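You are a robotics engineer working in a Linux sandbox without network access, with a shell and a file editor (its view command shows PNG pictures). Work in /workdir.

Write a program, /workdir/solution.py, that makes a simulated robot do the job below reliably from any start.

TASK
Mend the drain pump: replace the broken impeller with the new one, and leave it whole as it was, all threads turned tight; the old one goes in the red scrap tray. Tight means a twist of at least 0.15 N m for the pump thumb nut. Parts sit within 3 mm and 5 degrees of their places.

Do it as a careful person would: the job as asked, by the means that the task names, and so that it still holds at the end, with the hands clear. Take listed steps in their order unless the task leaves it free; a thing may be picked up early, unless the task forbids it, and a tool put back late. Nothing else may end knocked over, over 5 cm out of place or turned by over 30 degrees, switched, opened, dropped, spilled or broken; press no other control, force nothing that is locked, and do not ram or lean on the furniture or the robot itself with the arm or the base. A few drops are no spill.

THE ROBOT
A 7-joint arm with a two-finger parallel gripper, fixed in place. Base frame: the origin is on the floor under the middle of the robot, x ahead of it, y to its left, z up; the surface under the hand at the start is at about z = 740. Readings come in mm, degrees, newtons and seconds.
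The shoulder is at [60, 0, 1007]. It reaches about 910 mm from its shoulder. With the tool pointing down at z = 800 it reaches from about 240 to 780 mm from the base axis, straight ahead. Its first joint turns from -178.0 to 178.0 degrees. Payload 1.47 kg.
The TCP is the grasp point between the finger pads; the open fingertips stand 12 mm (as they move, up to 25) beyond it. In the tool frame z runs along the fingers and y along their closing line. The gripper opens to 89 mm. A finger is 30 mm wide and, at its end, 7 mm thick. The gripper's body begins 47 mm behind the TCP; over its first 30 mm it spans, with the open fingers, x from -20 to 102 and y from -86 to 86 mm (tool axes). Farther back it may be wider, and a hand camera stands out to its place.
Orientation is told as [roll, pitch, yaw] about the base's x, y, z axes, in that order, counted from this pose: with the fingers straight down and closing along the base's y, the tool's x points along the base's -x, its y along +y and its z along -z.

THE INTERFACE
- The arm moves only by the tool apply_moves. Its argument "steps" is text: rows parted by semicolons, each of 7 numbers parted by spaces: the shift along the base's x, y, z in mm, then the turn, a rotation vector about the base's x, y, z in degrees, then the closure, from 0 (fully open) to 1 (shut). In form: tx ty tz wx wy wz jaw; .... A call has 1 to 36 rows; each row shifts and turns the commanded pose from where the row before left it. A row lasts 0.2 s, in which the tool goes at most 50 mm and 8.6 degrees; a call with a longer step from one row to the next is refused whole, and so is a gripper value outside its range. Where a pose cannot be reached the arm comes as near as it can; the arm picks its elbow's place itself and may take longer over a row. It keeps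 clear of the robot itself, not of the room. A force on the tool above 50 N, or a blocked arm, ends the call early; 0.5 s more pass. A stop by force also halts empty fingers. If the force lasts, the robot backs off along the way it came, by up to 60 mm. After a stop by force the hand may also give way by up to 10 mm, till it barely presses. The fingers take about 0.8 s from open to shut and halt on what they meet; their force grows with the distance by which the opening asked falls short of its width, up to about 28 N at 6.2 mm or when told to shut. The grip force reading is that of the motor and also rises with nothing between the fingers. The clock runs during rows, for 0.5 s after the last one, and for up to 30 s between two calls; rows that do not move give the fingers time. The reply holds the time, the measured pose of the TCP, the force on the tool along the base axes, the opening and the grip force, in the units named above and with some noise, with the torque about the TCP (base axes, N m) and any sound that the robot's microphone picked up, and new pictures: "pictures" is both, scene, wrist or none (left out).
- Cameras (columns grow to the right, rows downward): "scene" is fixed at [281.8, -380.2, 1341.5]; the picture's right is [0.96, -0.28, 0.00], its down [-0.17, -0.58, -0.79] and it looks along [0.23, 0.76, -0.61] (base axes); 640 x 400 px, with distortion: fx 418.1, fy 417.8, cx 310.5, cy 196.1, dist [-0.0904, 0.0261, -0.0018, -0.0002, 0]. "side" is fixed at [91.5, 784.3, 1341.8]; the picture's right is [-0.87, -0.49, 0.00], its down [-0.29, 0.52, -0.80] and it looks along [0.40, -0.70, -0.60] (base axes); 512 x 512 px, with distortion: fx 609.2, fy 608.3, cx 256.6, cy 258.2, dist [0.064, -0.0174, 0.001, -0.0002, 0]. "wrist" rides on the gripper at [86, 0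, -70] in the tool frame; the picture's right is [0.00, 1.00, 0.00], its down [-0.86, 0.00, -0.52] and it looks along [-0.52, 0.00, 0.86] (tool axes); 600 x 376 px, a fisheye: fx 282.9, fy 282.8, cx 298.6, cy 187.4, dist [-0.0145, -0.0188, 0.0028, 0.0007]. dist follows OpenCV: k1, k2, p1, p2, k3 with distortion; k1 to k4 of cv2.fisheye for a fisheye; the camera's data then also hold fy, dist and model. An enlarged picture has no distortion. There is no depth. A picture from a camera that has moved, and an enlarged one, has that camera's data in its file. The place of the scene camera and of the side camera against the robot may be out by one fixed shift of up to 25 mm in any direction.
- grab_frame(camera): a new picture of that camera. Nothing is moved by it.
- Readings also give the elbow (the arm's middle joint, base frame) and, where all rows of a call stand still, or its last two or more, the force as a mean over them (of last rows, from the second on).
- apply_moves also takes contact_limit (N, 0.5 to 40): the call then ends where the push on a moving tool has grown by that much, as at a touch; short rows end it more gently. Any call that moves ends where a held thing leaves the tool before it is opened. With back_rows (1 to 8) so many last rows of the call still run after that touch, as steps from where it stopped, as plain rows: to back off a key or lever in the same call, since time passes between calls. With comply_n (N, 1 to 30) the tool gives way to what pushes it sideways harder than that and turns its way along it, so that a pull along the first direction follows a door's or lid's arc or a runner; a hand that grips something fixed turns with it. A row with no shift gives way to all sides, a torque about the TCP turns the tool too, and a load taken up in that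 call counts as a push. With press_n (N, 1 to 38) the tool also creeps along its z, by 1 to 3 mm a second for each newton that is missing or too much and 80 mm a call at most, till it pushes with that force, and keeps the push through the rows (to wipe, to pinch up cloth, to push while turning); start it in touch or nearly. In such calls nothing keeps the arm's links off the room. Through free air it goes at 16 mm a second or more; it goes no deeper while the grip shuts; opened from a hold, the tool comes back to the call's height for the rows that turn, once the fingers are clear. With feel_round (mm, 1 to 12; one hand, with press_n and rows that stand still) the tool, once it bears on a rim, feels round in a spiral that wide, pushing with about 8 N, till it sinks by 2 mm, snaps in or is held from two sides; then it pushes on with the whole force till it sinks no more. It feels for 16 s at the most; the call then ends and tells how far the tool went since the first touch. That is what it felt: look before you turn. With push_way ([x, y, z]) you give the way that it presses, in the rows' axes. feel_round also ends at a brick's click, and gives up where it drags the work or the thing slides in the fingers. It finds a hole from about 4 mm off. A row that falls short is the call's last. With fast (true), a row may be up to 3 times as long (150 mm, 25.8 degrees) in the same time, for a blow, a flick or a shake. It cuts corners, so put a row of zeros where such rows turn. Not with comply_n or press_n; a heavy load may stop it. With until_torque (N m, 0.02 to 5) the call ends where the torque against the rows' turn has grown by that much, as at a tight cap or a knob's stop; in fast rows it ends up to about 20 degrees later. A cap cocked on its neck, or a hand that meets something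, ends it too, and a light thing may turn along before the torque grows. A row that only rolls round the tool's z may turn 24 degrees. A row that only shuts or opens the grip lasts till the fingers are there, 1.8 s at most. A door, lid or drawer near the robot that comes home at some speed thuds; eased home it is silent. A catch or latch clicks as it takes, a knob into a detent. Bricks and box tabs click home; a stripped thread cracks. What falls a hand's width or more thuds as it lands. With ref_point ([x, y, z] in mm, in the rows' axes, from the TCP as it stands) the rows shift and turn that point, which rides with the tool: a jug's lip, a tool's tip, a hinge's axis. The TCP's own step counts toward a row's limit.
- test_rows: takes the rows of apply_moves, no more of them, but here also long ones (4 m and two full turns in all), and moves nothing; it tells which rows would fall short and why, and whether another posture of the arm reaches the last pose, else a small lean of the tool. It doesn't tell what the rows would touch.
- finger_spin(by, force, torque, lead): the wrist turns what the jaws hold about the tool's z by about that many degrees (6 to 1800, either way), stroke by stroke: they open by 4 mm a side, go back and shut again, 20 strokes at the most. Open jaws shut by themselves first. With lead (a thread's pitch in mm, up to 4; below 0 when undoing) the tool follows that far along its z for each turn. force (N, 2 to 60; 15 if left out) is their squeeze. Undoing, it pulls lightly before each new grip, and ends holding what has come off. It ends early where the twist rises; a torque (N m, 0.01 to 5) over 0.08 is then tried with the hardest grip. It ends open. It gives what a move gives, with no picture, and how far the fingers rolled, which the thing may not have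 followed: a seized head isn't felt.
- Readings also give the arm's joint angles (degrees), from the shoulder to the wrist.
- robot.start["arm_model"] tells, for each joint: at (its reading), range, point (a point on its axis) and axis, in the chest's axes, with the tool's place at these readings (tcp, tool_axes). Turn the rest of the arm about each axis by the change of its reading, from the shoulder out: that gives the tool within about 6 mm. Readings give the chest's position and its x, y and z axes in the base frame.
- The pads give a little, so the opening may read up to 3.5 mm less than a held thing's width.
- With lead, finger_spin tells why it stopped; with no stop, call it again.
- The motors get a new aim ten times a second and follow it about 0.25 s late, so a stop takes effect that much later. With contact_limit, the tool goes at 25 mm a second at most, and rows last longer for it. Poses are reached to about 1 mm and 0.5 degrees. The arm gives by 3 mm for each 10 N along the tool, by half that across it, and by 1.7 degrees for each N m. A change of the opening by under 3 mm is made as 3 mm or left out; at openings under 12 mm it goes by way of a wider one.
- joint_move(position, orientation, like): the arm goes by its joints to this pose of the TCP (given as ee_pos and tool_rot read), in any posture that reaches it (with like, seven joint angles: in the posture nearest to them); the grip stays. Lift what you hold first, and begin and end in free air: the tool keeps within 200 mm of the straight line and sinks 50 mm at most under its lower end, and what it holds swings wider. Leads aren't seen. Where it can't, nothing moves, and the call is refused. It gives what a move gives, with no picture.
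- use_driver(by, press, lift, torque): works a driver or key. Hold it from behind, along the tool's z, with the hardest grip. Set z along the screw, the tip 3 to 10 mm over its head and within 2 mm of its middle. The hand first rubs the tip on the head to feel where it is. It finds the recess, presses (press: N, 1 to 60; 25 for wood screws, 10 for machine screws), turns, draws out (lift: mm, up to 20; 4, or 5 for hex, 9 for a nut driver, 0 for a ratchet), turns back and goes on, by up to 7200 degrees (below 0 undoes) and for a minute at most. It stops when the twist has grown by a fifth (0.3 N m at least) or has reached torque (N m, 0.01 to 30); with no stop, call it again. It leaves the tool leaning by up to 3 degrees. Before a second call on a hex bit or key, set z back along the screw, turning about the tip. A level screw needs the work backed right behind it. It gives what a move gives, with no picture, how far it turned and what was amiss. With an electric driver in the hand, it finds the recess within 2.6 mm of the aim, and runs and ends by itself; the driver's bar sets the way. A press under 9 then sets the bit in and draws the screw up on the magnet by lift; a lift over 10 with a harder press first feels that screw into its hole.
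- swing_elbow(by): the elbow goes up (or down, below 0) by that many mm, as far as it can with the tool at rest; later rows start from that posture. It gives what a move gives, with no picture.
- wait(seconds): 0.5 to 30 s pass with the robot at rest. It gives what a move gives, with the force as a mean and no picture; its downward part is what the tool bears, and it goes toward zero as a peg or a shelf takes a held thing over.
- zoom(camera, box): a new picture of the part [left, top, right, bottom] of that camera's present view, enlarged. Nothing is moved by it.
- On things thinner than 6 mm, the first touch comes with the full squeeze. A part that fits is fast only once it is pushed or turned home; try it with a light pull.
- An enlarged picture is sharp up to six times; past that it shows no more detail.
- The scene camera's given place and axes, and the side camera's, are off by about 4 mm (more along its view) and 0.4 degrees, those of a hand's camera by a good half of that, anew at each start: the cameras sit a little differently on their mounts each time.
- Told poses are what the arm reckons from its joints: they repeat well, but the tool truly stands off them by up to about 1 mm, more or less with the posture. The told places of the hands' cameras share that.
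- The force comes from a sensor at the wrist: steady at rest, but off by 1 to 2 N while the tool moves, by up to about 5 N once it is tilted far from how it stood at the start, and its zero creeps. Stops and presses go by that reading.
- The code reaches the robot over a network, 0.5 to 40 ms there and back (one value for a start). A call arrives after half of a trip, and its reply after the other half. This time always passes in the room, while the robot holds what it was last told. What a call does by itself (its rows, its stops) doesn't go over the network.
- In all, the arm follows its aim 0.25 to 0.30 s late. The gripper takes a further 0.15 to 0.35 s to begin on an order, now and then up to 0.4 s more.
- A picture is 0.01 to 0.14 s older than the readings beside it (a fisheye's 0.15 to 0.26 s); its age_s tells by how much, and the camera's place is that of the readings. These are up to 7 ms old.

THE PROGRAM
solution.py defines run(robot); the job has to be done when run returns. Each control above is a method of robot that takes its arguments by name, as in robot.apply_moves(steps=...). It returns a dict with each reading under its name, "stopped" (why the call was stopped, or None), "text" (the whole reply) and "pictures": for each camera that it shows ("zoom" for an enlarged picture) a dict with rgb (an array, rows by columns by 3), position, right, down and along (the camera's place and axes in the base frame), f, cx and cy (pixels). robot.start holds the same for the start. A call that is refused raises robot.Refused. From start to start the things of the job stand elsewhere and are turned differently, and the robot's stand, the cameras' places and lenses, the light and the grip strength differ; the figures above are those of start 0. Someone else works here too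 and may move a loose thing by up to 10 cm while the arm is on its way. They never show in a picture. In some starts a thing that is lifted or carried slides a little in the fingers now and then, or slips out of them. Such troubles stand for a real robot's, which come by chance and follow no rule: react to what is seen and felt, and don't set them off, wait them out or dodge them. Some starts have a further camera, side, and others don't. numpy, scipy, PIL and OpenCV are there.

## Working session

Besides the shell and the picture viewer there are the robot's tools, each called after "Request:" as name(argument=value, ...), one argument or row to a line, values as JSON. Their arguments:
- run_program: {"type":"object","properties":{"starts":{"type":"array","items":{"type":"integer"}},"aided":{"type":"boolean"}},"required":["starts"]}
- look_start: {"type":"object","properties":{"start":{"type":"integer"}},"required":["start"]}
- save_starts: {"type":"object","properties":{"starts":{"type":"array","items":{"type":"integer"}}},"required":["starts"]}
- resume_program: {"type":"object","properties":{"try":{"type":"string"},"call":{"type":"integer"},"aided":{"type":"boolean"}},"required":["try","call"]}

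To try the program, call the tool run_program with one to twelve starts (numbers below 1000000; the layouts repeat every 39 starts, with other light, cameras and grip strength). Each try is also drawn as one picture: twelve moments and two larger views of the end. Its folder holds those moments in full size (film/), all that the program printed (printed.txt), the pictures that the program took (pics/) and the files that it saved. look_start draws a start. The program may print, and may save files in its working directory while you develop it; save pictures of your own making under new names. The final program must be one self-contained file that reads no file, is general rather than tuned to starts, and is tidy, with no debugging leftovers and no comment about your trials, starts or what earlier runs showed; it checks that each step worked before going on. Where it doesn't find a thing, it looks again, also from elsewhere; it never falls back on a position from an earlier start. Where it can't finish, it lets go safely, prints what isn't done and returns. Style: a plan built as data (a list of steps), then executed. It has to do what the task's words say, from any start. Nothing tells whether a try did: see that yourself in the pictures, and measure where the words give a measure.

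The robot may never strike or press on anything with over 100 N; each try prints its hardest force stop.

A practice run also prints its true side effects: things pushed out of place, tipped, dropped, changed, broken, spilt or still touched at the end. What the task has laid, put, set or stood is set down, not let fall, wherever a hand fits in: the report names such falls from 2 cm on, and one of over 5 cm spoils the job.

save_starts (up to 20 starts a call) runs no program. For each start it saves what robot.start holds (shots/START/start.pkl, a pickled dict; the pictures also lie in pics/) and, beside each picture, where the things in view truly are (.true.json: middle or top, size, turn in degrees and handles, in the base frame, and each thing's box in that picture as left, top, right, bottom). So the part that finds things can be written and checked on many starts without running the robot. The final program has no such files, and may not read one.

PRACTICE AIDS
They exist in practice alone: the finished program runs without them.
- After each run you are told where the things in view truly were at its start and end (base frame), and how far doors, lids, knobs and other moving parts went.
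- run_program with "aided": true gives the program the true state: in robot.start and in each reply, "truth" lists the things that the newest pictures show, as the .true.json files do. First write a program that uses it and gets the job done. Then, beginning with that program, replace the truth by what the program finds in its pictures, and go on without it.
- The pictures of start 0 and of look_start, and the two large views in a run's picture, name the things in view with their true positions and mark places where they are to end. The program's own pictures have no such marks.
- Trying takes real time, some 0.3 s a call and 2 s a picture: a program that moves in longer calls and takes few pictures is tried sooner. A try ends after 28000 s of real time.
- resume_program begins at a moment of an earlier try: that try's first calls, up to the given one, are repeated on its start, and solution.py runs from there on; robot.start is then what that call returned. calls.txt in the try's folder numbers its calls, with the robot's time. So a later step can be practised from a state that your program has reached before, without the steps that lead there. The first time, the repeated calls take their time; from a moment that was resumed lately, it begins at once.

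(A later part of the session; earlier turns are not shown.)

```bash
cd /workdir && cat src/d_vision.py src/e_arm.py
```

```text
# ---------------------------------------------------------------- pictures and model fitting

def lookup(image, pixels):
    """Bilinear samples of the image at an array of pixels with at least two leading axes."""
    flat = pixels.reshape(pixels.shape[0], -1, 2).astype(np.float32)
    values = cv2.remap(image, flat[..., 0], flat[..., 1], cv2.INTER_LINEAR)
    return values.reshape(pixels.shape[:-1] + image.shape[2:])


def slopes_of(rgb):
    """The colour gradients along columns and rows, as a share of the brightness there."""
    smooth = cv2.GaussianBlur(rgb.astype(np.float32), (0, 0), 1.0)
    level = cv2.GaussianBlur(smooth.mean(2), (0, 0), 4.0)[..., None] + 40
    return [cv2.Sobel(smooth, cv2.CV_32F, *way) / 8 / level for way in ((1, 0), (0, 1))]


def contrast(dx, dy, normals):
    """How clearly the gradients show an edge with the given normal, from 0 to 1."""
    nx, ny = normals[..., :1], normals[..., 1:2]
    rise = (np.linalg.norm(dx * nx + dy * ny, axis=-1) - np.linalg.norm(dx * ny - dy * nx, axis=-1)).clip(0)
    return (rise / (rise + 0.02)).astype(np.float32)


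class View:
    """A picture of the hand camera. mount corrects the camera's told pose; screens are solids in the way."""

    def __init__(self, picture, mount, screens=()):
        self.lens, self.rgb, self.mount, self.screens = picture, picture['rgb'], mount, list(screens)
        axes = np.column_stack([picture['right'], picture['down'], picture['along']])
        self.told = frame(picture['position'])
        self.told[:3, :3] = Rotation.from_matrix(axes).as_matrix()
        self.slopes = slopes_of(self.rgb)

    def camera(self, change=0):
        return nudged(self.told, self.mount + change)

    def project(self, points, change=0):
        local = moved(inverse(self.camera(change)), points)
        spread, depth = np.maximum(np.hypot(local[..., 0], local[..., 1]), 1e-9), local[..., 2]
        if self.lens.get('model') == 'fisheye':
            angle = np.arctan2(spread, depth)
            scale = angle * np.polyval([*self.lens['dist'][::-1], 1], angle ** 2) / spread
        else:
            scale = 1 / np.maximum(depth, 1e-3)
        focus = [self.lens['f'], self.lens.get('fy', self.lens['f'])]
        return local[..., :2] * scale[..., None] * focus + [self.lens['cx'], self.lens['cy']]

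    def shows(self, points):
        """Which points lie inside the picture and are not screened."""
        pixels, eye = self.project(points), self.camera()[:3, 3]
        seen = ((pixels > 3) & (pixels < np.array(self.rgb.shape[1::-1]) - 4)).all(-1)
        for solid in self.screens:
            seen[seen] = ~solid.hides(points[seen], eye, 0.5)
        return seen

    def colours_at(self, cells):
        """The colours at a grid of points, and which of them the picture shows from well above."""
        eye = self.camera()[:3, 3]
        steep = np.linalg.norm(cells[..., :2] - eye[:2], axis=-1) < 1.5 * (eye[2] - cells[..., 2])
        steep[steep] = self.shows(cells[steep])
        return lookup(self.rgb, self.project(cells)).astype(np.float32), steep

    def edges_of(self, solids, pose):
        """The model's visible edge points, their normals in the picture and the mm that a pixel spans there."""
        eye = moved(inverse(pose), self.camera()[:3, 3])
        found = [solid.edge_points(eye) for solid in solids]
        points, ways = (np.vstack(column) for column in zip(*found))
        owner = np.repeat(np.arange(len(solids)), [len(p) for p, _ in found])
        seen = self.shows(moved(pose, points))
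        for i, solid in enumerate(solids):
            for chosen, margin in ((seen & (owner == i), -0.15), (seen & (owner != i), 0.3)):
                seen[chosen] = ~solid.hides(points[chosen], eye, margin)
        points, ways = points[seen], ways[seen]
        pixels = self.project(moved(pose, points))
        run = self.project(moved(pose, points + 0.1 * ways)) - pixels
        normals = run[:, ::-1] * [1, -1] / np.maximum(np.linalg.norm(run, axis=1), 1e-9)[:, None]
        across = np.cross(ways, points - eye)
        across /= np.linalg.norm(across, axis=1)[:, None]
        shift = self.project(moved(pose, points + across)) - pixels
        return points, normals, 1 / np.abs((shift * normals).sum(1)).clip(0.05)

    def match(self, pixels, normals, grain, reach):
        """For each model edge point the best picture edge within reach: its offset in pixels and its contrast."""
        count = int(np.clip(2 * reach / np.median(grain), 4, 40))
        steps = np.linspace(-2, 2, 2 * count + 1)
        offsets = steps * (reach / grain)[:, None]
        line = pixels[:, None] + offsets[..., None] * normals[:, None]
        aside = (normals[:, ::-1] * [1.5, -1.5])[:, None]
        profile = np.mean([contrast(*(lookup(slope, line + k * aside) for slope in self.slopes), normals[:, None])
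                           for k in (-1, 0, 1)], 0)
        left, middle, right = profile[:, :-2], profile[:, 1:-1], profile[:, 2:]
        merit = np.where((middle >= left) & (middle > right), middle * np.exp(-steps[1:-1] ** 2 / 2), 0)
        rows, best = np.arange(len(pixels)), merit.argmax(1)
        left, middle, right = left[rows, best], middle[rows, best], right[rows, best]
        between = 0.5 * (left - right) / np.minimum(left - 2 * middle + right, -1e-9)
        offset = offsets[rows, best + 1] + between.clip(-0.5, 0.5) * (offsets[:, 1] - offsets[:, 0])
        return offset, np.where(merit[rows, best] > 0, middle, 0)


@dataclass
class Fit:
    pose: np.ndarray
    score: float
    mount_change: np.ndarray


def fit(views, solids, pose, freedom, reaches=(2.5, 1.5, 1.0, 0.6, 0.4, 0.4), mount_freedom=(0,) * 6):
    """Refine a pose till the model's edges lie on the pictures' edges.

    freedom is how far the pose may be off along and about its own axes, mount_freedom the same for the camera.
    The score is the share of the visible edge points that the pictures confirm."""
    spread = np.array([*freedom, *mount_freedom], float)
    free, change, score = np.flatnonzero(spread), np.zeros(12), 0.0
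    for reach in reaches:
        slopes, errors, clarity, grains = [], [], [], []
        now = nudged(pose, change[:6])
        for view in views:
            points, normals, grain = view.edges_of(solids, now)
            if len(points) < 8:
                continue
            pixels = view.project(moved(now, points), change[6:])
            offset, strength = view.match(pixels, normals, grain, max(reach, np.median(grain)))
            trials = [change + 0.01 * np.eye(12)[i] for i in free]
            shifts = [view.project(moved(nudged(pose, t[:6]), points), t[6:]) - pixels for t in trials]
            slopes.append(np.stack([(s * normals).sum(1) * grain / 0.01 for s in shifts], 1))
            errors.append(offset * grain)
            clarity.append(strength)
            grains.append(grain)
        if not errors:
            return Fit(pose, 0.0, change[6:])
        slopes, errors, clarity, grains = (np.concatenate(column) for column in (slopes, errors, clarity, grains))
        step, prior = np.zeros(len(free)), 1 / spread[free] ** 2
        for _ in range(4):
            weights = clarity / (1 + ((errors - slopes @ step) / (0.7 * grains.clip(reach))) ** 2) ** 2
            step = np.linalg.solve(slopes.T * weights @ slopes + np.diag(prior),
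                                   slopes.T * weights @ errors - prior * change[free])
        change[free] += step
        score = float(np.mean((np.abs(errors - slopes @ step) < 0.8 * grains.clip(0.55)) * (clarity / 0.4).clip(0, 1)))
    return Fit(nudged(pose, change[:6]), score, change[6:])


def sweep(view, solids, pose, span, yaws, keep=4):
    """The poses on a grid of shifts and turns about the given one at which the picture shows most of the edges."""
    step = max(1.0, span / 10)
    ticks = np.arange(-span, span + step / 2, step)
    shifts = at_height(np.stack(np.meshgrid(ticks, ticks), -1).reshape(-1, 2), 0) @ pose[:3, :3].T
    maps, scores = None, np.zeros((len(yaws), len(shifts)))
    for i, yaw in enumerate(yaws):
        turned = pose @ frame(yaw=yaw)
        points, normals, grain = view.edges_of(solids, turned)
        if len(points) < 8:
            continue
        if maps is None:
            size = 2 * int(0.7 * step / np.median(grain)) + 3
            maps = [contrast(*view.slopes, heading(22.5 * k)) for k in range(8)]
            maps = [cv2.blur(cv2.dilate(m, np.ones((size, size), np.uint8)), (size, size)) for m in maps]
        bins = np.round(np.degrees(np.arctan2(normals[:, 1], normals[:, 0])) / 22.5).astype(int) % 8
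        pixels = view.project(moved(turned, points)[:, None] + shifts)
        scores[i] = sum(lookup(maps[k], pixels[bins == k]).sum(0) for k in set(bins)) / len(points)
    scores = scores.reshape(len(yaws), len(ticks), len(ticks))
    peaks = np.where(scores == ndimage.maximum_filter(scores, 3), scores, 0).reshape(len(yaws), -1)
    best = np.unravel_index(np.argsort(-peaks, axis=None)[:keep], peaks.shape)
    return [frame(shifts[k]) @ pose @ frame(yaw=yaws[i]) for i, k in zip(*best)]


def search(view, solids, pose, span, yaws, freedom):
    """The best fit of the model within a span and some turns of the given pose."""
    starts = sweep(view, solids, pose, span, yaws)
    if span > 20:
        starts = [sweep(view, solids, start, span / 7, np.arange(-6, 7, 2), keep=1)[0] for start in starts]
    return max((fit([view], solids, start, freedom) for start in [pose, *starts]), key=lambda found: found.score)


# ---------------------------------------------------------------- the arm

SHOULDER = np.array([60.0, 0.0, 1007.0])
WRIST_REACH = 646.0
FULL_OPENING = 89.0


def outward(position):
    return bearing(np.asarray(position) - SHOULDER)


def easy_yaw(position):
    """The hand's yaw at which the last joint is in the middle of its range: the camera points away from the robot."""
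    return outward(position) - 180


def wrist_turn(hand):
    return wrap(yaw_of(hand) - easy_yaw(hand[:3, 3]))


def lean_out(position, angle):
    """The lean that points the fingers away from the robot."""
    return angle * heading(outward(position) - 90)[:2]


def spare_reach(hand):
    """How much farther the arm could stretch at this pose of the hand."""
    up = hand[:3, 2]
    away = hand[:3, 3] + 247 * up - SHOULDER
    across = away - up * (away @ up)
    return WRIST_REACH - length(away - 76 * across / length(across))


def reachable(hand):
    """The same pose, leant outward about the TCP as far as it takes to reach it."""
    leant = hand.copy()
    for angle in np.arange(0, 50, 0.25):
        leant[:3, :3] = frame(lean=lean_out(hand[:3, 3], angle))[:3, :3] @ hand[:3, :3]
        if spare_reach(leant) >= 0:
            return leant
    return hand


class Arm:
    """Moves the hand. Every move starts from the pose that was last measured."""

    def __init__(self, robot):
        self.robot, self.reply = robot, robot.start
        self.jaw = float(np.clip(1 - self.opening / FULL_OPENING, 0, 1))
        self.width_held = None
        self.mount = np.zeros(6)
        self.lens = robot.grab_frame(camera='wrist')['pictures']['wrist']
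        self.camera_in_hand = inverse(self.hand) @ View(self.lens, self.mount).told

    @property
    def hand(self):
        pose = frame(self.reply['ee_pos'])
        pose[:3, :3] = Rotation.from_euler('xyz', self.reply['tool_rot'], degrees=True).as_matrix()
        return pose

    @property
    def position(self):
        return np.array(self.reply['ee_pos'], float)

    @property
    def force(self):
        return np.array(self.reply.get('mean force', self.reply['contact_force']), float)

    @property
    def opening(self):
        return self.reply['opening']

    def send(self, rows, rest=0, **stops):
        """Run rows of shift and turn, then some at rest. Returns why they were stopped, if they were."""
        rows = [*rows, *[np.zeros(6)] * rest]
        for first in range(0, len(rows), 36):
            text = '; '.join(' '.join(f'{v:.4f}' for v in (*row, self.jaw)) for row in rows[first:first + 36])
            self.reply = self.robot.apply_moves(steps=text, **stops)
            if self.width_held and (self.opening < self.width_held - 4 or 'left the tool' in str(self.reply['stopped'])):
                self.width_held = None
                raise Dropped
            if self.reply['stopped']:
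                return self.reply['stopped']
        return None

    def rows_to(self, goal, stride):
        """Rows to a pose, turning the hand the way that keeps the last joint within its range."""
        start, (yaw, lean), (goal_yaw, goal_lean) = self.position, yaw_and_lean(self.hand), yaw_and_lean(goal)
        wound = easy_yaw(start) - self.reply['joint angles'][6]
        yaw, goal_yaw = wound + wrap(yaw - wound), easy_yaw(goal[:3, 3]) + wrist_turn(goal)
        shift, spin, tip = goal[:3, 3] - start, goal_yaw - yaw, goal_lean - lean
        count = int(max(length(shift) / stride, np.hypot(spin, length(tip)) / 8)) + 1
        turns = [frame(yaw=yaw + spin * k / count, lean=lean + tip * k / count)[:3, :3] for k in range(count + 1)]
        return [[*shift / count, *Rotation.from_matrix(after @ before.T).as_rotvec(degrees=True)]
                for before, after in zip(turns, turns[1:])]

    def go(self, goal, stride=40.0, rest=1):
        """Move through free air."""
        goal = reachable(goal)
        for _ in range(3):
            stopped = self.send(self.rows_to(goal, stride), rest)
            if length(self.position - goal[:3, 3]) < 4 and abs(wrap(yaw_of(self.hand) - yaw_of(goal))) < 3:
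                return
            if stopped and length(self.force) > 10:
                break
        raise Trouble(f'the hand did not get to {np.round(goal[:3, 3])}')

    def go_exactly(self, goal):
        """Make a short move through free air and correct it till the hand stands true."""
        goal = reachable(goal)
        for attempt in range(7):
            miss = self.position - goal[:3, 3]
            turned = np.degrees(Rotation.from_matrix(self.hand[:3, :3] @ goal[:3, :3].T).magnitude())
            if length(miss[:2]) < 0.25 + 0.04 * attempt and abs(miss[2]) < 1 and turned < 0.3 + 0.03 * attempt:
                return
            self.send(self.rows_to(goal, 10.0), rest=1)

    def feel_to(self, goal, limit=4.0, stride=2.0):
        """Move slowly, stopping at a touch. Returns how far short of the goal the hand stays."""
        goal = reachable(goal)
        self.send(self.rows_to(goal, stride), contact_limit=limit)
        return length(self.position - goal[:3, 3])

    def shift(self, by, stride=10.0, rest=0, **stops):
        count = int(length(by) / stride) + 1
        return self.send([[*np.divide(by, count), 0, 0, 0]] * count, rest, **stops)

    def roll(self, by, rise=0.0, stride=23.0, rest=0, **stops):
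        """Turn about the tool's axis, anticlockwise as seen from above."""
        count = int(abs(by) / stride) + 1
        return self.send([[0, 0, rise / count, *self.hand[:3, 2] * by / count]] * count, rest, **stops)

    def rise_to(self, height):
        if self.position[2] < height - 2:
            self.go(raised(self.hand, height - self.position[2]), rest=0)

    def bear(self, way, force, done):
        """Pull (way 1) or push (way -1) straight, harder and harder up to the force, till done() holds.

        The arm bends under the load, so each step also takes out the side force. Ends unloaded."""
        aim = np.zeros(3)
        for _ in range(60):
            if done() or abs(self.force[2]) > force:
                break
            step = np.array([*np.clip(0.2 * self.force[:2], -1.5, 1.5), 1.5 * way])
            aim += step
            start = self.position
            if self.shift(step):
                return done()
            aim -= self.position - start
        finished = done()
        self.shift(-aim * min(1.0, abs(self.force[2]) / 3), stride=4.0)
        return finished

    def heard(self, sound):
        return any(line.startswith('heard') and sound in line for line in self.reply['text'].splitlines())

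    def open_to(self, opening):
        self.jaw, self.width_held = float(np.clip(1 - opening / FULL_OPENING, 0, 1)), None
        self.send([], rest=1)

    def grip(self, width):
        """Shut the fingers. Returns whether they hold something of that width."""
        self.jaw = 1.0
        self.send([], rest=1)
        self.send([], rest=2)
        self.width_held = width if -3.5 < self.opening - width < 2 else None
        return self.width_held is not None

    def screens(self):
        return placed([*fingers(self.opening), CAMERA_BRACKET], self.hand)

    def look(self):
        return View(self.robot.grab_frame(camera='wrist')['pictures']['wrist'], self.mount, self.screens())

    def look_at(self, points):
        """An enlarged picture of the part of the view that holds the points."""
        whole = View(self.lens, self.mount)
        whole.told = self.hand @ self.camera_in_hand
        pixels, size = whole.project(points), self.lens['rgb'].shape[1::-1]
        low, high = pixels.min(0) - 6, pixels.max(0) + 6
        low = np.clip(low, 0, np.subtract(size, 40))
        high = np.clip(high, low + 40, size)
        reply = self.robot.zoom(camera='wrist', box=[int(v) for v in (*low, *high)])
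        return View(reply['pictures']['zoom'], self.mount, self.screens())
```

```bash
cd /workdir && cat src/f_bench.py
```

```text
# ---------------------------------------------------------------- finding things on the bench

def greenness(rgb):
    red, green, blue = np.moveaxis(rgb, -1, 0)
    return np.where(green > red, (2 * green - red - blue) / (red + green + blue + 20), 0)


def is_red(rgb):
    return rgb[..., 0] > 1.3 * rgb[..., 1:].max(-1) + 10


def is_blue(rgb):
    return (rgb[..., 2] > 1.3 * rgb[..., 0] + 5) & (rgb[..., 2] > 1.1 * rgb[..., 1])


def is_tawny(rgb):
    return (rgb[..., 0] > 1.3 * rgb[..., 2]) & (rgb[..., 1] > 1.15 * rgb[..., 2]) & (rgb[..., 1] > 0.6 * rgb[..., 0])


def is_brass(rgb):
    return is_tawny(rgb) | (rgb[..., :2].min(-1) > 235)


def is_pale(rgb):
    return (rgb.min(-1) > 0.72 * rgb.max(-1)) & (rgb.min(-1) > 50) & (greenness(rgb) < 0.06)


def grid(middle, span, step):
    """Level cells about a point; columns run along x and rows along y."""
    ticks = np.arange(-span, span + step / 2, step)
    return np.stack([*np.meshgrid(ticks, ticks), np.zeros((len(ticks),) * 2)], -1) + middle


def shifted(image, by):
    return cv2.warpAffine(image, np.float32([[1, 0, -by[0]], [0, 1, -by[1]]]), image.shape[::-1])


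def spot(views, part, middle, span):
    """Likely places of a part's foot at the height of middle, best first, by the edge and colour of its round top."""
    edge_radius, tint_radius, height = part.ring
    step = max(span / 300, 0.8)
    cells = grid(np.add(middle, [0, 0, height]), span, step)
    total, count = 0, 0.3
    for view in views:
        rgb, seen = view.colours_at(cells)
        (dx, dy), tint = slopes_of(rgb), (part.tint(rgb) & seen).astype(np.float32)
        edge_share, tint_share = 0, 0
        for way in map(heading, range(0, 180, 15)):
            across = np.linalg.norm(dx * way[0] + dy * way[1], axis=-1)
            along = np.linalg.norm(dx * way[1] - dy * way[0], axis=-1)
            edges = ((across - along) / (across + along + 0.015) * seen).astype(np.float32)
            for side in (way / step, -way / step):
                edge_share += shifted(edges, edge_radius * side) / 24
                tint_share += shifted(tint, tint_radius * side) / 24
        merit = edge_share * np.clip(tint_share / 0.6, 0, 1)
        total += ndimage.maximum_filter(merit, 5) if len(views) > 1 else merit
        count += seen
    merit = cv2.GaussianBlur(total / count, (0, 0), 0.8)
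    peaks = (merit == ndimage.maximum_filter(merit, int(20 / step))) & (merit > 0.08)
    return cells[peaks][np.argsort(-merit[peaks])] - [0, 0, height]


def find_square(cells, mask, size):
    """The pose of the square that the mask fills best, and how well it stands out, up to 1."""
    step = cells[0, 1, 0] - cells[0, 0, 0]
    around, best = grid(np.zeros(3), step * int(0.75 * size / step + 5), step), (-1.0, None)
    for yaw in range(0, 90, 3):
        extent = np.abs(around @ turn([0, 0, yaw])).max(-1) - size / 2
        inner, outer = (extent > -20) & (extent < 0), (extent > 2) & (extent < 18)
        merit = cv2.filter2D(mask.astype(np.float32), -1, inner / inner.sum() - outer / outer.sum())
        if merit.max() > best[0]:
            best = float(merit.max()), frame(cells.reshape(-1, 3)[merit.argmax()], yaw)
    return best[::-1]


class Bench:
    """A map of the table: where it is bare, where the trays lie and where tall things stand."""

    STEP = 4.0

    def __init__(self, views):
        self.cells = grid([550, 250, TABLE_Z], 640, self.STEP)
        colours, seen = (np.array(column) for column in zip(*(view.colours_at(self.cells) for view in views)))

        def mostly(masks):
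            return seen.any(0) & ((masks & seen).sum(0) >= 0.45 * seen.sum(0))

        green = np.array([cv2.blur(greenness(rgb), (3, 3)) for rgb in colours])
        usual = np.median(green[seen & (green > 0.05)])
        bare = ndimage.binary_opening(mostly(green > 0.55 * usual), iterations=2)
        labels, _ = ndimage.label(bare)
        self.bare = labels == np.bincount(labels[bare]).argmax()
        self.top = np.zeros(bare.shape, np.uint8)
        cv2.fillConvexPoly(self.top, cv2.convexHull(cv2.findNonZero(self.bare.astype(np.uint8))), 1)
        self.top = self.top.astype(bool)
        self.room = ndimage.distance_transform_edt(self.bare) * self.STEP
        covered, red = self.top & ~bare, mostly(is_red(colours))
        self.scrap_tray, self.scrap_merit = find_square(self.cells, red, SCRAP_TRAY)
        self.parts_tray, _ = find_square(self.cells, covered & ~red, PARTS_TRAY)
        for pose, size in ((self.scrap_tray, SCRAP_TRAY), (self.parts_tray, PARTS_TRAY)):
            covered &= ~within(pose, size + 24, self.cells)
        self.covered, self.tall = covered, np.zeros_like(covered)

    def mark_tall(self, pump):
        """Whatever hides much of the table, apart from the trays and the pump, counts as tall."""
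        beyond_pump = np.linalg.norm(self.cells - pump[:3, 3], axis=-1) > 110
        labels, _ = ndimage.label(ndimage.binary_opening(self.covered & beyond_pump, iterations=4))
        self.tall = (labels > 0) & (np.bincount(labels.ravel())[labels] * self.STEP ** 2 > 12000)

    def tall_points(self):
        heights = (45 + 1.4 * self.STEP * ndimage.distance_transform_edt(self.tall | ~self.top)).clip(0, 270)
        chosen = self.tall[::3, ::3]
        return at_height(self.cells[::3, ::3][chosen][:, :2], TABLE_Z + heights[::3, ::3][chosen])

    def may_hold(self, point):
        """Whether a small part could lie there."""
        column, row = np.round((point[:2] - self.cells[0, 0, :2]) / self.STEP).astype(int).clip(0, len(self.top) - 1)
        return self.top[row, column] and not self.tall[row, column]


def within(pose, size, points):
    return np.abs(moved(inverse(pose), points)[..., :2]).max(-1) < size / 2
```

```bash
cd /workdir && cat src/g_job.py
```

```text
# ---------------------------------------------------------------- the job

@dataclass(eq=False)
class Part:
    name: str
    solids: list
    tint: object        # tells the part's colour from others
    ring: tuple         # its round top: the radius of an edge, a radius that shows the colour, the height
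    radius: float       # of its footprint
    height: float
    period: float       # the turn after which it looks the same
    width: float        # between the fingers
    hold: float         # the TCP's height over its foot
    grips: tuple        # the hand's yaws on it
    seat: np.ndarray    # its place on the pump
    entry: float        # its height over the seat as it meets the studs or the shaft
    play: float = 1.5   # how high over the seat it may come to rest when set on
    mounted: bool = True
    rest: float = 0.0   # how high over the seat it stands
    pose: np.ndarray = None


def make_parts():
    def nut(name, x):
        return Part(name, NUT, is_brass, (11.5, 7.5, 21), 12, 21, 30, 23.7, 32, tuple(range(0, 360, 30)),
                    frame((x, 0, 100)), entry=15, play=THREAD_LENGTH + 1.5)

    def wheel(name, vanes, tint, mounted):
        return Part(name, impeller(vanes), tint, (20, 14, 3.5), 20, 23, 360 / len(vanes), 15, 38.7,
                    (0, 90, 180, 270), frame((0, 0, 67)), entry=13, play=4, mounted=mounted)

    parts = [
        nut('first nut', -STUD_X),
        nut('second nut', STUD_X),
        Part('cover', COVER, is_blue, (8.9, 10.6, 34), 60, 34, 180, 26.5, 37.5, (0, 180), frame((0, 0, 94)), entry=21),
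        Part('housing', HOUSING, is_pale, (24, 26.5, 32), 60, 32, 360, 58, 46.8, (0, 180), frame((0, 0, 62)), entry=27),
        wheel('old impeller', (0, 180), is_tawny, True),
        wheel('new impeller', (0, 90, 180, 270), is_pale, False),
    ]
    return {part.name: part for part in parts}


SURVEYS = [[(450, -80, 1090), (450, 230, 1090), (440, 520, 1090)], [(480, 80, 1110), (470, 390, 1110), (400, 600, 1090)]]
ON_BENCH = (5, 5, 3, 0, 0, 5)
IN_HAND = (3, 1, 0.7, 0.3, 3, 5)
GOOD_FIT = 0.55
STROKE = 240.0
SNUG, TIGHT = 0.1, 0.24


class Job:
    def __init__(self, robot):
        self.arm, self.parts = Arm(robot), make_parts()
        self.bench = self.pump = self.held = self.grip = None
        self.surveys, self.overview = 0, []

    # ------------------------------------------------------------ what stands where

    def pump_solids(self, without=None):
        mounted = [part for part in self.parts.values() if part.mounted and part is not without]
        return MOTOR + [solid for part in mounted for solid in placed(part.solids, raised(part.seat, part.rest))]

    def loose_parts(self, without=None):
        return [part for part in self.parts.values()
                if not part.mounted and part.pose is not None and part not in (without, self.held)]

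    def clearance(self, hand, part):
        """How far the hand, opened for the part, keeps from everything else."""
        points = np.vstack([self.bench.tall_points(), cloud(self.pump_solids(part), self.pump),
                            *[cloud(other.solids, other.pose) for other in self.loose_parts(part)]])
        points = points[np.linalg.norm(points - hand[:3, 3], axis=1) < 300]
        solids = placed([*fingers(part.width + 16), HAND_BODY], hand)
        return min(solid.distance(points).min(initial=100) for solid in solids)

    def cruise_height(self):
        return TABLE_Z + PUMP_TOP + 10 + (self.held.hold if self.held else 30)

    def travel(self, goal, rest=1):
        """Up, across above the pump's height, and down."""
        height = max(self.cruise_height(), goal[2, 3])
        if length((self.arm.position - goal[:3, 3])[:2]) > 10 or abs(wrap(yaw_of(self.arm.hand) - yaw_of(goal))) > 10:
            self.arm.rise_to(self.cruise_height())
            if height > goal[2, 3] + 2:
                self.arm.go(raised(goal, height - goal[2, 3]), rest=0)
        self.arm.go(goal, rest=rest)

    # ------------------------------------------------------------ looking

    def survey(self):
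        """Map the bench from above; each time from other places."""
        self.arm.rise_to(self.cruise_height())
        self.overview = []
        for i, place in enumerate(SURVEYS[self.surveys % len(SURVEYS)]):
            if not i and not self.surveys:
                self.arm.rise_to(place[2])
            for lean in (15, 38)[::-1 if i % 2 else 1]:
                self.arm.go(frame(place, -180, (0, -lean)), rest=2)
                self.overview.append(self.arm.look())
        self.surveys += 1
        self.bench = Bench(self.overview)
        if self.pump is not None:
            self.bench.mark_tall(self.pump)

    def view_over(self, place):
        """The survey picture that shows a place from most nearly above."""
        views = [view for view in self.overview if view.shows(place + grid(np.zeros(3), 30, 30)).all()] or self.overview
        return min(views, key=lambda view: length((view.camera()[:3, 3] - place)[:2]))

    def find_pump(self):
        cover = self.parts['cover']
        for _ in range(3):
            self.survey()
            places = spot(self.overview, cover, [550, 250, TABLE_Z + cover.seat[2, 3]], 600)[:2]
            fits = [search(self.view_over(place), self.pump_solids(), frame([*place[:2], TABLE_Z]), 8,
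                           np.arange(0, 360, 5), ON_BENCH) for place in places]
            best = max(fits, key=lambda found: found.score, default=None)
            if best and best.score > GOOD_FIT and self.bench.scrap_merit > 0.6:
                self.pump = frame([*best.pose[:2, 3], TABLE_Z], yaw_of(best.pose))
                self.bench.mark_tall(self.pump)
                return
        raise Trouble('the pump and the scrap tray were not found')

    def calibrate(self):
        """Look at the pump from four sides, to learn its pose and how the camera really sits on the hand."""
        solids, place = self.pump_solids(), self.pump[:3, 3] + [0, 0, 190]
        for _ in range(2):
            views = []
            for wrist in (0, -120, -40, 40, 120)[1:]:
                self.travel(frame(place, easy_yaw(place) + wrist), rest=2)
                views.append(self.arm.look_at(cloud(solids, self.pump)))
            starts = [search(views[1], solids, self.pump @ frame(yaw=flip), 10, np.arange(-6, 7, 3), (5, 5, 0, 0, 0, 5)).pose
                      for flip in (0, 180)]
            fits = [fit(views, solids, start, (5, 5, 0, 0, 0, 5), (5, 4, 3, 2, 1.5, 1, 0.7, 0.5, 0.4, 0.4), (3, 3, 3, 0.3, 0.3, 0.3))
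                    for start in starts]
            best = max(fits, key=lambda found: found.score)
            if best.score > 0.65:
                self.pump, self.arm.mount = best.pose, self.arm.mount + best.mount_change
                return
            self.find_pump()
            place = self.pump[:3, 3] + [0, 0, 200]
        raise Trouble('the pump could not be measured')

    def measure_pump(self, without=None):
        """Measure the pump's pose from where the hand is. Returns whether it was seen well."""
        solids = self.pump_solids(without)
        view = self.arm.look_at(cloud(solids, self.pump))
        if self.held:
            view.screens += placed(self.held.solids, self.arm.hand @ self.grip)
        start = frame([*self.pump[:2, 3], TABLE_Z], yaw_of(self.pump))
        found = fit([view], solids, start, (5, 5, 0.5, 0, 0, 5))
        if found.score < 0.7:
            found = search(view, solids, start, 12, np.arange(-8, 9, 2), (5, 5, 0.5, 0, 0, 5))
        if found.score > GOOD_FIT:
            self.pump = found.pose
        return found.score > GOOD_FIT

    def refind_pump(self):
        """Look for the pump about its last place, from farther off."""
        for side in (0, 60, -60):
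            place = self.pump[:3, 3] + [0, 0, 250]
            self.travel(frame(place, easy_yaw(place) + side), rest=2)
            view = self.arm.look()
            found = search(view, self.pump_solids(), self.pump, 110, np.arange(-40, 41, 8), (5, 5, 0, 0, 0, 5))
            if found.score > GOOD_FIT:
                self.pump = found.pose
                return
        raise Trouble('the pump was lost from sight')

    def recognise(self, view, part, place):
        """Fit a part that stands near the place, turned any way."""
        yaws = np.arange(0, part.period, 6) if part.period > 30 else [0]
        return search(view, part.solids, frame(place), 6, yaws, ON_BENCH)

    def look_near(self, part, place):
        """Look for a loose part about a place. Returns whether it was found."""
        hand = frame([*place[:2], TABLE_Z + 170], easy_yaw(place), lean_out(place, 12))
        self.travel(hand, rest=2)
        middle = np.array([*place[:2], TABLE_Z + 2])
        view = self.arm.look_at(middle + [130 * heading(angle) for angle in range(0, 360, 30)])
        others = [other.pose[:3, 3] for other in self.loose_parts(part)]
        places = [p for p in spot([view], part, middle, 135)
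                  if self.bench.may_hold(p) and all(length((p - other)[:2]) > 15 for other in others)]
        for candidate in places[:3]:
            found = self.recognise(view, part, candidate)
            if found.score > GOOD_FIT:
                part.pose = found.pose
                return view
        return None

    def locate(self, part):
        """Find a loose part: where it was last seen, else anywhere on the bench. Returns the picture of it."""
        for attempt in range(4):
            if part.pose is not None and not attempt:
                places = [part.pose[:3, 3]]
            else:
                if attempt:
                    self.survey()
                places = [p for p in spot(self.overview, part, [550, 250, TABLE_Z + 2], 600) if self.bench.may_hold(p)][:5]
                places = sorted(places, key=lambda p: -self.recognise(self.view_over(p), part, p).score)[:2]
            for place in places:
                view = self.look_near(part, place)
                if view:
                    return view
        raise Trouble(f'the {part.name} was not found')

    def measure_grip(self):
        """Measure how the held part sits in the fingers, for it may have slid."""
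        part, pose = self.held, self.arm.hand @ self.grip
        view = self.arm.look_at(np.vstack([cloud(part.solids, pose), cloud(part.solids, raised(pose, -part.height / 2))]))
        freedom = IN_HAND if part.period > 30 else (*IN_HAND[:5], 0)
        start = self.grip.copy()
        aligned = frame(start[:3, 3])
        solids = placed(part.solids, inverse(aligned) @ start)
        found = search(view, solids, self.arm.hand @ aligned, 5, np.arange(-12, 13, 2) if freedom[5] else [0], freedom)
        if found.score > GOOD_FIT:
            self.grip = inverse(self.arm.hand) @ found.pose @ inverse(aligned) @ start
        return found.score > GOOD_FIT

    # ------------------------------------------------------------ taking and leaving

    def seats(self, part):
        """The poses on the pump in which the part is home."""
        return [self.pump @ part.seat @ frame(yaw=yaw) for yaw in np.arange(0, 360, part.period)]

    def easiest_seat(self, part, grip):
        return min(self.seats(part), key=lambda seat: abs(wrist_turn(seat @ inverse(grip)) - 10))

    def grips(self, part):
        """The ways to hold a part, as its poses in the hand, that the arm can reach where the part stands."""
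        upright = [inverse(frame((0, 0, part.hold), yaw)) for yaw in part.grips]
        if part.mounted or part.period == 360 or spare_reach(part.pose @ inverse(upright[0])) > 3:
            return [grip for grip in upright if abs(wrist_turn(part.pose @ inverse(grip))) < 150]
        place, reach = part.pose[:3, 3], finger_reach(part.width)
        for angle in range(5, 51):
            hand = frame((0, 0, 0), easy_yaw(place), lean_out(place, angle))
            inset = min(15 * np.cos(np.radians(angle)), 2.2 / np.tan(np.radians(angle)))
            corner = place - inset * heading(outward(place)) + [0, 0, part.hold - reach + 0.6]
            hand[:3, 3] = corner - hand[:3, :3] @ [15, 0, -reach]
            if spare_reach(hand) > min(8, 0.5 * (45 - angle)):
                return [inverse(hand) @ part.pose]
        raise Trouble(f'the {part.name} lies out of reach')

    def choose_grip(self, part):
        def cost(grip):
            hand, home = part.pose @ inverse(grip), self.easiest_seat(part, grip) @ inverse(grip)
            cramped = max(0, 15 - self.clearance(hand, part))
            return 30 * cramped + abs(wrist_turn(hand)) + 3 * max(0, abs(wrist_turn(home)) - 120)

        grip = min(self.grips(part), key=cost)
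        if self.clearance(part.pose @ inverse(grip), part) < 0:
            raise Trouble(f'the hand has no room at the {part.name}')
        return grip

    def pick(self, part):
        """Find the part, look at it once more from close by, and shut the fingers on it."""
        for _ in range(5):
            views = [] if part.mounted else [self.locate(part)]
            if part.mounted:
                part.pose = self.pump @ raised(part.seat, part.rest)
            grip = self.choose_grip(part)
            over = part.height - part.hold + finger_reach(part.width) + 12
            self.arm.open_to(part.width + 16)
            self.travel(raised(part.pose @ inverse(grip), over), rest=2)
            if part.mounted:
                if not self.measure_pump():
                    self.refind_pump()
                    continue
                part.pose = self.pump @ raised(part.seat, part.rest)
            else:
                view = self.arm.look_at(np.vstack([cloud(part.solids, part.pose), cloud(part.solids, raised(part.pose, -part.height))]))
                found = search(view, part.solids, part.pose, 5, [0], (*ON_BENCH[:5], 5 * (part.period > 30)))
                if found.score < GOOD_FIT:
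                    continue
                both = fit([view, *views], part.solids, found.pose, (*ON_BENCH[:5], 5 * (part.period > 30)))
                part.pose = both.pose if both.score > 0.9 * found.score else found.pose
            hand = part.pose @ inverse(grip)
            self.arm.go_exactly(raised(hand, over - 6))
            if self.arm.feel_to(hand, 5.0, 3.0) < 2.5 and self.arm.grip(part.width):
                self.held, self.grip = part, inverse(self.arm.hand) @ part.pose
                self.grip[1, 3] = 0
                return
            self.release(part)
        raise Trouble(f'the {part.name} could not be gripped')

    def release(self, part):
        """Open the fingers and draw them up off the part."""
        self.arm.open_to(part.width + 16)
        self.held = None
        self.arm.feel_to(raised(self.arm.hand, 22), 8.0, 5.0)

    def lift_off(self, part):
        """Draw the held part up off its studs or shaft."""
        start = self.arm.position[2]
        if self.parts['old impeller'] is part:
            if not self.arm.bear(1, 42, lambda: self.arm.position[2] > start + 4):
                raise Trouble('the old impeller does not come off')
        clear = raised(self.pump @ part.seat, part.entry + 4) @ inverse(self.grip)
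        for _ in range(3):
            if self.arm.position[2] > clear[2, 3] - 2 or self.arm.feel_to(clear, 10.0, 3.0) < 2:
                part.mounted = False
                return
        raise Trouble(f'the {part.name} sticks on the pump')

    def parking_spot(self, part):
        """A pose for the held part on the bare table, near the pump and with room for the hand."""
        cells, room = self.bench.cells[::3, ::3].reshape(-1, 3), self.bench.room[::3, ::3].ravel() - part.radius
        for other in self.loose_parts():
            room = np.minimum(room, np.linalg.norm((cells - other.pose[:3, 3])[:, :2], axis=1) - part.radius - other.radius)
        away = np.linalg.norm((cells - SHOULDER)[:, :2], axis=1)
        from_pump = np.linalg.norm(cells - self.pump[:3, 3], axis=1)
        cost = from_pump + 6 * (55 - room).clip(0) + 3 * (away - 600).clip(0)
        usable = (room > 20) & (away > 330) & (away < 690) & (from_pump > 130 + part.radius / 2)
        home = yaw_of(self.easiest_seat(part, self.grip))
        for place in cells[usable][np.argsort(cost[usable])][:300:2]:
            if tilt_of(self.grip) > 10:
                yaws = [easy_yaw(place) - yaw_of(inverse(self.grip))]
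            else:
                yaws = home + np.array([0, 30, -30, 60, -60, 90, -90])
            for yaw in yaws:
                hand = frame(place, yaw) @ inverse(self.grip)
                if abs(wrist_turn(hand)) < 125 and self.clearance(hand, part) > 25:
                    return frame(place, yaw)
        raise Trouble(f'there is no room to put the {part.name} down')

    def set_down(self, pose):
        """Stand the held part at the pose. Returns False, still holding it, if something is in the way."""
        part = self.held
        self.travel(raised(pose, 28) @ inverse(self.grip), rest=2)
        self.measure_grip()
        for _ in range(2):
            short = self.arm.feel_to(raised(pose, -5) @ inverse(self.grip), 3.5)
            if short < 7.5:
                part.pose = self.arm.hand @ self.grip
                part.pose = frame([*part.pose[:2, 3], pose[2, 3]], yaw_of(part.pose))
                self.release(part)
                return True
        return False

    def park(self):
        for _ in range(3):
            if self.set_down(self.parking_spot(self.held)):
                return
            self.survey()
        raise Trouble(f'the {self.held.name} could not be put down')

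    def scrap(self):
        """Stand the held part in the middle of the scrap tray."""
        part = self.held
        for _ in range(3):
            place = self.bench.scrap_tray[:3, 3]
            self.travel(frame(place + [0, 0, 200], easy_yaw(place), lean_out(place, 10)), rest=2)
            cells = grid(place + [0, 0, 8], 190, 2.0)
            rgb, seen = self.arm.look().colours_at(cells)
            tray, merit = find_square(cells, is_red(rgb) & seen, SCRAP_TRAY)
            if merit > 0.6:
                self.bench.scrap_tray = raised(tray, -8)
                poses = [frame(self.bench.scrap_tray[:3, 3] + [0, 0, TRAY_FLOOR], yaw) for yaw in range(0, 360, 20)]
                pose = min(poses, key=lambda p: abs(wrist_turn(p @ inverse(self.grip)))
                           + 30 * max(0, 20 - self.clearance(p @ inverse(self.grip), part)))
                if self.set_down(pose):
                    return
            self.survey()
        raise Trouble('the scrap tray was not found')

    def set_on(self, part):
        """Lower the held part over its studs or shaft, aiming by the picture of both."""
        self.travel(raised(self.easiest_seat(part, self.grip), part.entry + 12) @ inverse(self.grip), rest=2)
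        nudges = [np.zeros(3)] * 2 + [0.9 * heading(angle) for angle in (0, 180, 90, 270)]
        for nudge in nudges:
            for _ in range(3):
                if not (self.measure_grip() and self.measure_pump()):
                    return False
                seat = self.easiest_seat(part, self.grip) @ frame(nudge)
                goal = raised(seat, part.entry + 3) @ inverse(self.grip)
                change = length(goal[:3, 3] - self.arm.position) + abs(wrap(yaw_of(goal) - yaw_of(self.arm.hand)))
                self.arm.go_exactly(goal)
                if change < 2:
                    break
            self.arm.feel_to(raised(seat, -2) @ inverse(self.grip), 5.0, 1.5)
            if (self.arm.hand @ self.grip)[2, 3] - seat[2, 3] < part.play:
                part.mounted = True
                return True
            self.arm.feel_to(goal, 10.0)
            self.arm.send([], rest=2)
        return False

    def moving(self, part, action):
        """Pick a part and do something with it. If it slips out of the fingers, find it and begin again."""
        for _ in range(6):
            try:
                self.pick(part)
                if part.mounted:
                    self.lift_off(part)
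                if action():
                    return
            except Dropped:
                print(f'The {part.name} slipped out of the fingers.')
                part.pose, part.mounted = self.arm.hand @ self.grip, False
                self.release(part)
        raise Trouble(f'the {part.name} could not be brought to its place')

    # ------------------------------------------------------------ the threads

    def take_nut(self, nut, height, wrist):
        """Grip a nut on its stud, with the wrist turned to begin a stroke."""
        place = (self.pump @ nut.seat)[:3, 3] + [0, 0, nut.hold + height]
        hand = frame(place, easy_yaw(place) + wrist)
        if length((self.arm.position - place)[:2]) > 4 or self.arm.position[2] > place[2] + 8:
            self.arm.open_to(nut.width + 16)
            self.travel(raised(hand, 28), rest=2)
            if not self.measure_pump(without=nut):
                self.refind_pump()
            place = (self.pump @ nut.seat)[:3, 3] + [0, 0, nut.hold + height]
            hand = frame(place, easy_yaw(place) + wrist)
            self.arm.go_exactly(raised(hand, 20))
            if self.arm.feel_to(hand, 5.0, 3.0) > 2.5:
                raise Trouble(f'something is in the way at the {nut.name}')
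        else:
            self.arm.open_to(nut.width + 9)
            self.arm.roll(wrist - wrist_turn(self.arm.hand))
            if length(self.arm.position - place) > 0.7:
                self.arm.go(hand, rest=0)
        if not self.arm.grip(nut.width):
            raise Trouble(f'the {nut.name} is not on its stud')

    def comes_away(self):
        """Try the held thing with a light pull, and set it back."""
        start = self.arm.position[2]
        self.arm.shift([0, 0, 2.5], stride=1.5, rest=2)
        loose = self.arm.position[2] - start > 1.3
        self.arm.shift([0, 0, -2.5], stride=1.5)
        return loose

    def unscrew(self, name):
        nut, lead = self.parts[name], THREAD_PITCH * STROKE / 360
        for stroke in range(24):
            height = min(stroke * lead, THREAD_LENGTH)
            self.take_nut(nut, height, -STROKE / 2)
            self.arm.roll(STROKE, lead)
            if height + lead > THREAD_LENGTH - 0.1 and self.comes_away():
                self.release(nut)
                nut.rest = THREAD_LENGTH
                return
        raise Trouble(f'the {name} does not come off its thread')

    def screw_down(self, name):
        nut, lead = self.parts[name], THREAD_PITCH * STROKE / 360
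        for stroke in range(16):
            self.take_nut(nut, max(THREAD_LENGTH - stroke * lead, 0), STROKE / 2)
            self.arm.shift([0, 0, -0.7])
            if self.arm.roll(-STROKE, -lead, until_torque=SNUG):
                self.release(nut)
                nut.rest = 0
                return
        raise Trouble(f'the {name} does not draw down')

    def tighten(self, name):
        nut = self.parts[name]
        self.take_nut(nut, 0, STROKE / 2)
        for _ in range(40):
            self.arm.roll(-3, rest=2)
            if abs(self.arm.reply['wrist_torque'][2]) > TIGHT:
                self.release(nut)
                return
        raise Trouble(f'the {name} does not get tight')

    # ------------------------------------------------------------ the plan's steps

    def take_off(self, name):
        self.moving(self.parts[name], lambda: self.park() or True)

    def throw_out(self, name):
        self.moving(self.parts[name], lambda: self.scrap() or True)

    def put_on(self, name):
        part = self.parts[name]

        def action():
            home = self.easiest_seat(part, self.grip) @ inverse(self.grip)
            if tilt_of(self.grip) < 4 and abs(wrist_turn(home)) < 150 and self.set_on(part):
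                if name == 'new impeller':
                    if not self.arm.bear(-1, 42, lambda: self.arm.heard('snap')):
                        raise Trouble('the new impeller does not snap home')
                self.release(part)
                return True
            self.park()
            return False

        self.moving(part, action)


PLAN = [
    ('find the pump', Job.find_pump),
    ('measure the pump', Job.calibrate),
    ('undo the first nut', Job.unscrew, 'first nut'),
    ('take the first nut off', Job.take_off, 'first nut'),
    ('undo the second nut', Job.unscrew, 'second nut'),
    ('take the second nut off', Job.take_off, 'second nut'),
    ('take the cover off', Job.take_off, 'cover'),
    ('take the housing off', Job.take_off, 'housing'),
    ('put the old impeller in the scrap tray', Job.throw_out, 'old impeller'),
    ('press the new impeller on', Job.put_on, 'new impeller'),
    ('put the housing on', Job.put_on, 'housing'),
    ('put the cover on', Job.put_on, 'cover'),
    ('put the first nut on', Job.put_on, 'first nut'),
    ('screw the first nut down', Job.screw_down, 'first nut'),
    ('put the second nut on', Job.put_on, 'second nut'),
    ('screw the second nut down', Job.screw_down, 'second nut'),
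    ('tighten the first nut', Job.tighten, 'first nut'),
    ('tighten the second nut', Job.tighten, 'second nut'),
]


def run(robot):
    job = Job(robot)
    for i, (title, step, *arguments) in enumerate(PLAN):
        try:
            step(job, *arguments)
        except (Trouble, Dropped, robot.Refused) as trouble:
            print(f'Stopped: {trouble}. Not done: ' + '; '.join(item[0] for item in PLAN[i:]) + '.')
            return
    job.arm.rise_to(TABLE_Z + 250)
    print('The pump is mended.')
```

```bash
cd /workdir && cat dev/build.sh dev/hooks.py dev/lib.py; ls runs; ls runs/017_start40 | head -50
```

```text
#!/bin/bash
cd /workdir; cat src/*.py > solution.py
[ "$1" = final ] || cat dev/hooks.py $1 >> solution.py
python3 -m py_compile solution.py && wc -l solution.py


# ======== development hooks (not part of the final program)
import pickle as _pk, json as _js, time as _tm, traceback as _tb
_n = [0]; _truth = {}; _log = open('log.txt', 'w')
def note(*a): print(*a, file=_log); _log.flush()
class _Spy:
    def __init__(s, r): s._r = r; s.start = r.start; s.Refused = r.Refused; s.last = r.start; s._keep(r.start)
    def _keep(s, rep):
        for t in rep.get('truth') or []:
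            if 'centre' in t and 'nut' not in t['name']: _truth[t['name']] = t
    def __getattr__(s, name):
        def call(**kw):
            rep = getattr(s._r, name)(**kw); s._keep(rep)
            if name in ('grab_frame', 'zoom'):
                for cam, pic in rep['pictures'].items():
                    d = {k: v for k, v in pic.items() if k != 'rgb'}
                    d.update(jpg=cv2.imencode('.jpg', pic['rgb'][:, :, ::-1], [1, 97, cv2.IMWRITE_JPEG_SAMPLING_FACTOR, cv2.IMWRITE_JPEG_SAMPLING_FACTOR_444])[1], ee_pos=s.last['ee_pos'], tool_rot=s.last['tool_rot'], opening=s.last['opening'], truth=rep.get('truth'), mount=_arm[0].mount if _arm else np.zeros(6))
                    _pk.dump(d, open('v%03d.pkl' % _n[0], 'wb')); note('  PIC v%03d' % _n[0], cam, [(t['name'][-7:], t['centre'], t['yaw'], t['tilt']) for t in rep.get('truth') or [] if 'centre' in t and ('pump' in t['name'] or 'impeller' in t['name'])] or ''); _n[0] += 1
            else:
                s.last = rep
                extra = [l for l in rep['text'].split('\n') if not l.startswith(('time', 'ee_pos', 'tool_rot', 'contact_f', 'wrist_t', 'opening', 'finger_f', 'joint', 'elbow', 'chest', 'mean force'))]
                R = np.array([r.split() for r in kw['steps'].split(';')], float) if 'steps' in kw else None
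                what = '%dx %s j%.2f' % (len(R), np.round(R[:, :6].sum(0), 1).tolist(), R[-1, 6]) if R is not None else name
                note('  t%.1f' % rep['time'], what, {k: v for k, v in kw.items() if k != 'steps'} or '', '->', rep['ee_pos'], rep['tool_rot'], 'F', rep.get('mean force', rep['contact_force']), 'T', rep['wrist_torque'], 'op', rep['opening'], 'j', [round(x) for x in rep['joint angles']], extra or '')
            return rep
        return call
_arm = []
_init = Arm.__init__
def _spy_init(s, robot): _init(s, robot); _arm.append(s)
Arm.__init__ = _spy_init
_run = run
def run(robot):
    try: _run(_Spy(robot))
    except Exception: print(_tb.format_exc()[-900:])
    finally: _js.dump(_truth, open('truth.json', 'w')); _log.close()
def _wrap_fit():
    global search
    real = search
    def search(view, solids, pose, *a):
        r = real(view, solids, pose, *a); y, l = yaw_and_lean(r.pose)
        note('    search n=%d' % len(solids), np.round(r.pose[:3, 3], 2), round(y, 2), np.round(l, 2), 'score %.2f' % r.score); return r
_wrap_fit()
def _trace(name):
    real = getattr(Job, name)
    def f(s, *a, **k):
        note('#', name, [getattr(x, 'name', x) for x in a if isinstance(x, (str, Part))])
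        r = real(s, *a, **k)
        if name in ('measure_pump', 'calibrate', 'find_pump'): note('    PUMP', np.round(s.pump[:3, 3], 2), round(yaw_of(s.pump), 2), r, np.round(s.arm.mount, 2) if name == 'calibrate' else '')
        if name in ('measure_grip', 'pick'): y, l = yaw_and_lean(s.grip); note('    GRIP', np.round(s.grip[:3, 3], 2), round(y, 2), np.round(l, 2), r)
        if name in ('set_on', 'set_down'): note('    ->', name, r)
        return r
    setattr(Job, name, f); return real, f
_map = dict(_trace(n) for n in 'find_pump calibrate measure_pump refind_pump look_near measure_grip pick lift_off set_down scrap set_on unscrew screw_down tighten take_off throw_out put_on release survey'.split())
PLAN = [(t, _map.get(f, f), *a) for t, f, *a in PLAN]
_cb = fit
def fit(views, solids, pose, *a):
    r = _cb(views, solids, pose, *a)
    import sys
    if sys._getframe(1).f_code.co_name not in ('<genexpr>', 'search'): note('    fit n=%d views=%d' % (len(solids), len(views)), np.round(r.pose[:3, 3], 2), round(yaw_of(r.pose), 2), 'score %.2f' % r.score)
    return r
import pickle, numpy as np, cv2, sys, glob, json, os, time
for f in sorted(glob.glob('/workdir/src/*.py')): exec(compile(open(f).read(), f, 'exec'))
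def load(f):
    d = pickle.load(open(f, 'rb'))
    if 'jpg' in d: d['rgb'] = np.ascontiguousarray(cv2.imdecode(d['jpg'], 1)[:, :, ::-1])
    return d
def hand_of(d):
    h = frame(d['ee_pos']); h[:3, :3] = Rotation.from_euler('xyz', d['tool_rot'], degrees=True).as_matrix(); return h
def view(f, mount=None):
    d = load(f)
    return View(d, d.get('mount', np.zeros(6)) if mount is None else mount, placed([*fingers(d['opening']), CAMERA_BRACKET], hand_of(d)))
def bgr(v): return np.ascontiguousarray(v.rgb[:, :, ::-1])
def draw(view, solids, pose, im=None, scale=1., col=(0,255,0), reach=0.5):
    if im is None: im=cv2.resize(bgr(view),None,fx=scale,fy=scale,interpolation=cv2.INTER_CUBIC)
    pts,n,g=view.edges_of(solids,pose)
    if len(pts)<1: return im
    px=view.project(moved(pose,pts)); off,st=view.match(px,n,g,reach)
    for p,o,s,gg in zip(px,off,st,g):
        ok=abs(o*gg)<0.45 and s>0.2
        cv2.circle(im,tuple(np.round(((p+.5)*scale-.5)*16).astype(int)),16,col if ok else (255,0,255),-1,cv2.LINE_AA,4)
    return im
def label(im, t): cv2.putText(im, t, (4, 14), 0, .45, (0, 255, 255), 1); return im
def sheet(ims,cols,out='/workdir/view/a.jpg',size=None):
    if size: ims=[cv2.resize(i,None,fx=size/max(i.shape[:2]),fy=size/max(i.shape[:2]),interpolation=cv2.INTER_AREA) for i in ims]
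    H=max(i.shape[0] for i in ims); W=max(i.shape[1] for i in ims)
    ims=[cv2.copyMakeBorder(i,0,H-i.shape[0],0,W-i.shape[1],0) for i in ims]
    while len(ims)%cols: ims.append(np.zeros_like(ims[0]))
    cv2.imwrite(out,np.vstack([np.hstack(ims[i:i+cols]) for i in range(0,len(ims),cols)]),[1,90])
003_start0
004_start0
005_start0
006_start0
007_start0
008_start0
009_start0
010_start0
011_start0
012_start0
013_start0
014_start1
014_start2
014_start3
014_start4
015_start0
015_start2
015_start31
015_start8
016_start39
016_start41
016_start45
016_start47
016_start62
016_start70
017_start40
calls.txt
film
film.png
log.txt
pics
printed.txt
solution.py
truth.json
v000.pkl
v001.pkl
v002.pkl
v003.pkl
v004.pkl
v005.pkl
v006.pkl
v007.pkl
v008.pkl
v009.pkl
v010.pkl
v011.pkl
v012.pkl
v013.pkl
v014.pkl
v015.pkl
v016.pkl
v017.pkl
v018.pkl
v019.pkl
v020.pkl
v021.pkl
v022.pkl
v023.pkl
v024.pkl
v025.pkl
v026.pkl
v027.pkl
v028.pkl
v029.pkl
v030.pkl
v031.pkl
v032.pkl
v033.pkl
v034.pkl
v035.pkl
v036.pkl
v037.pkl
v038.pkl
v039.pkl
v040.pkl
v041.pkl
```

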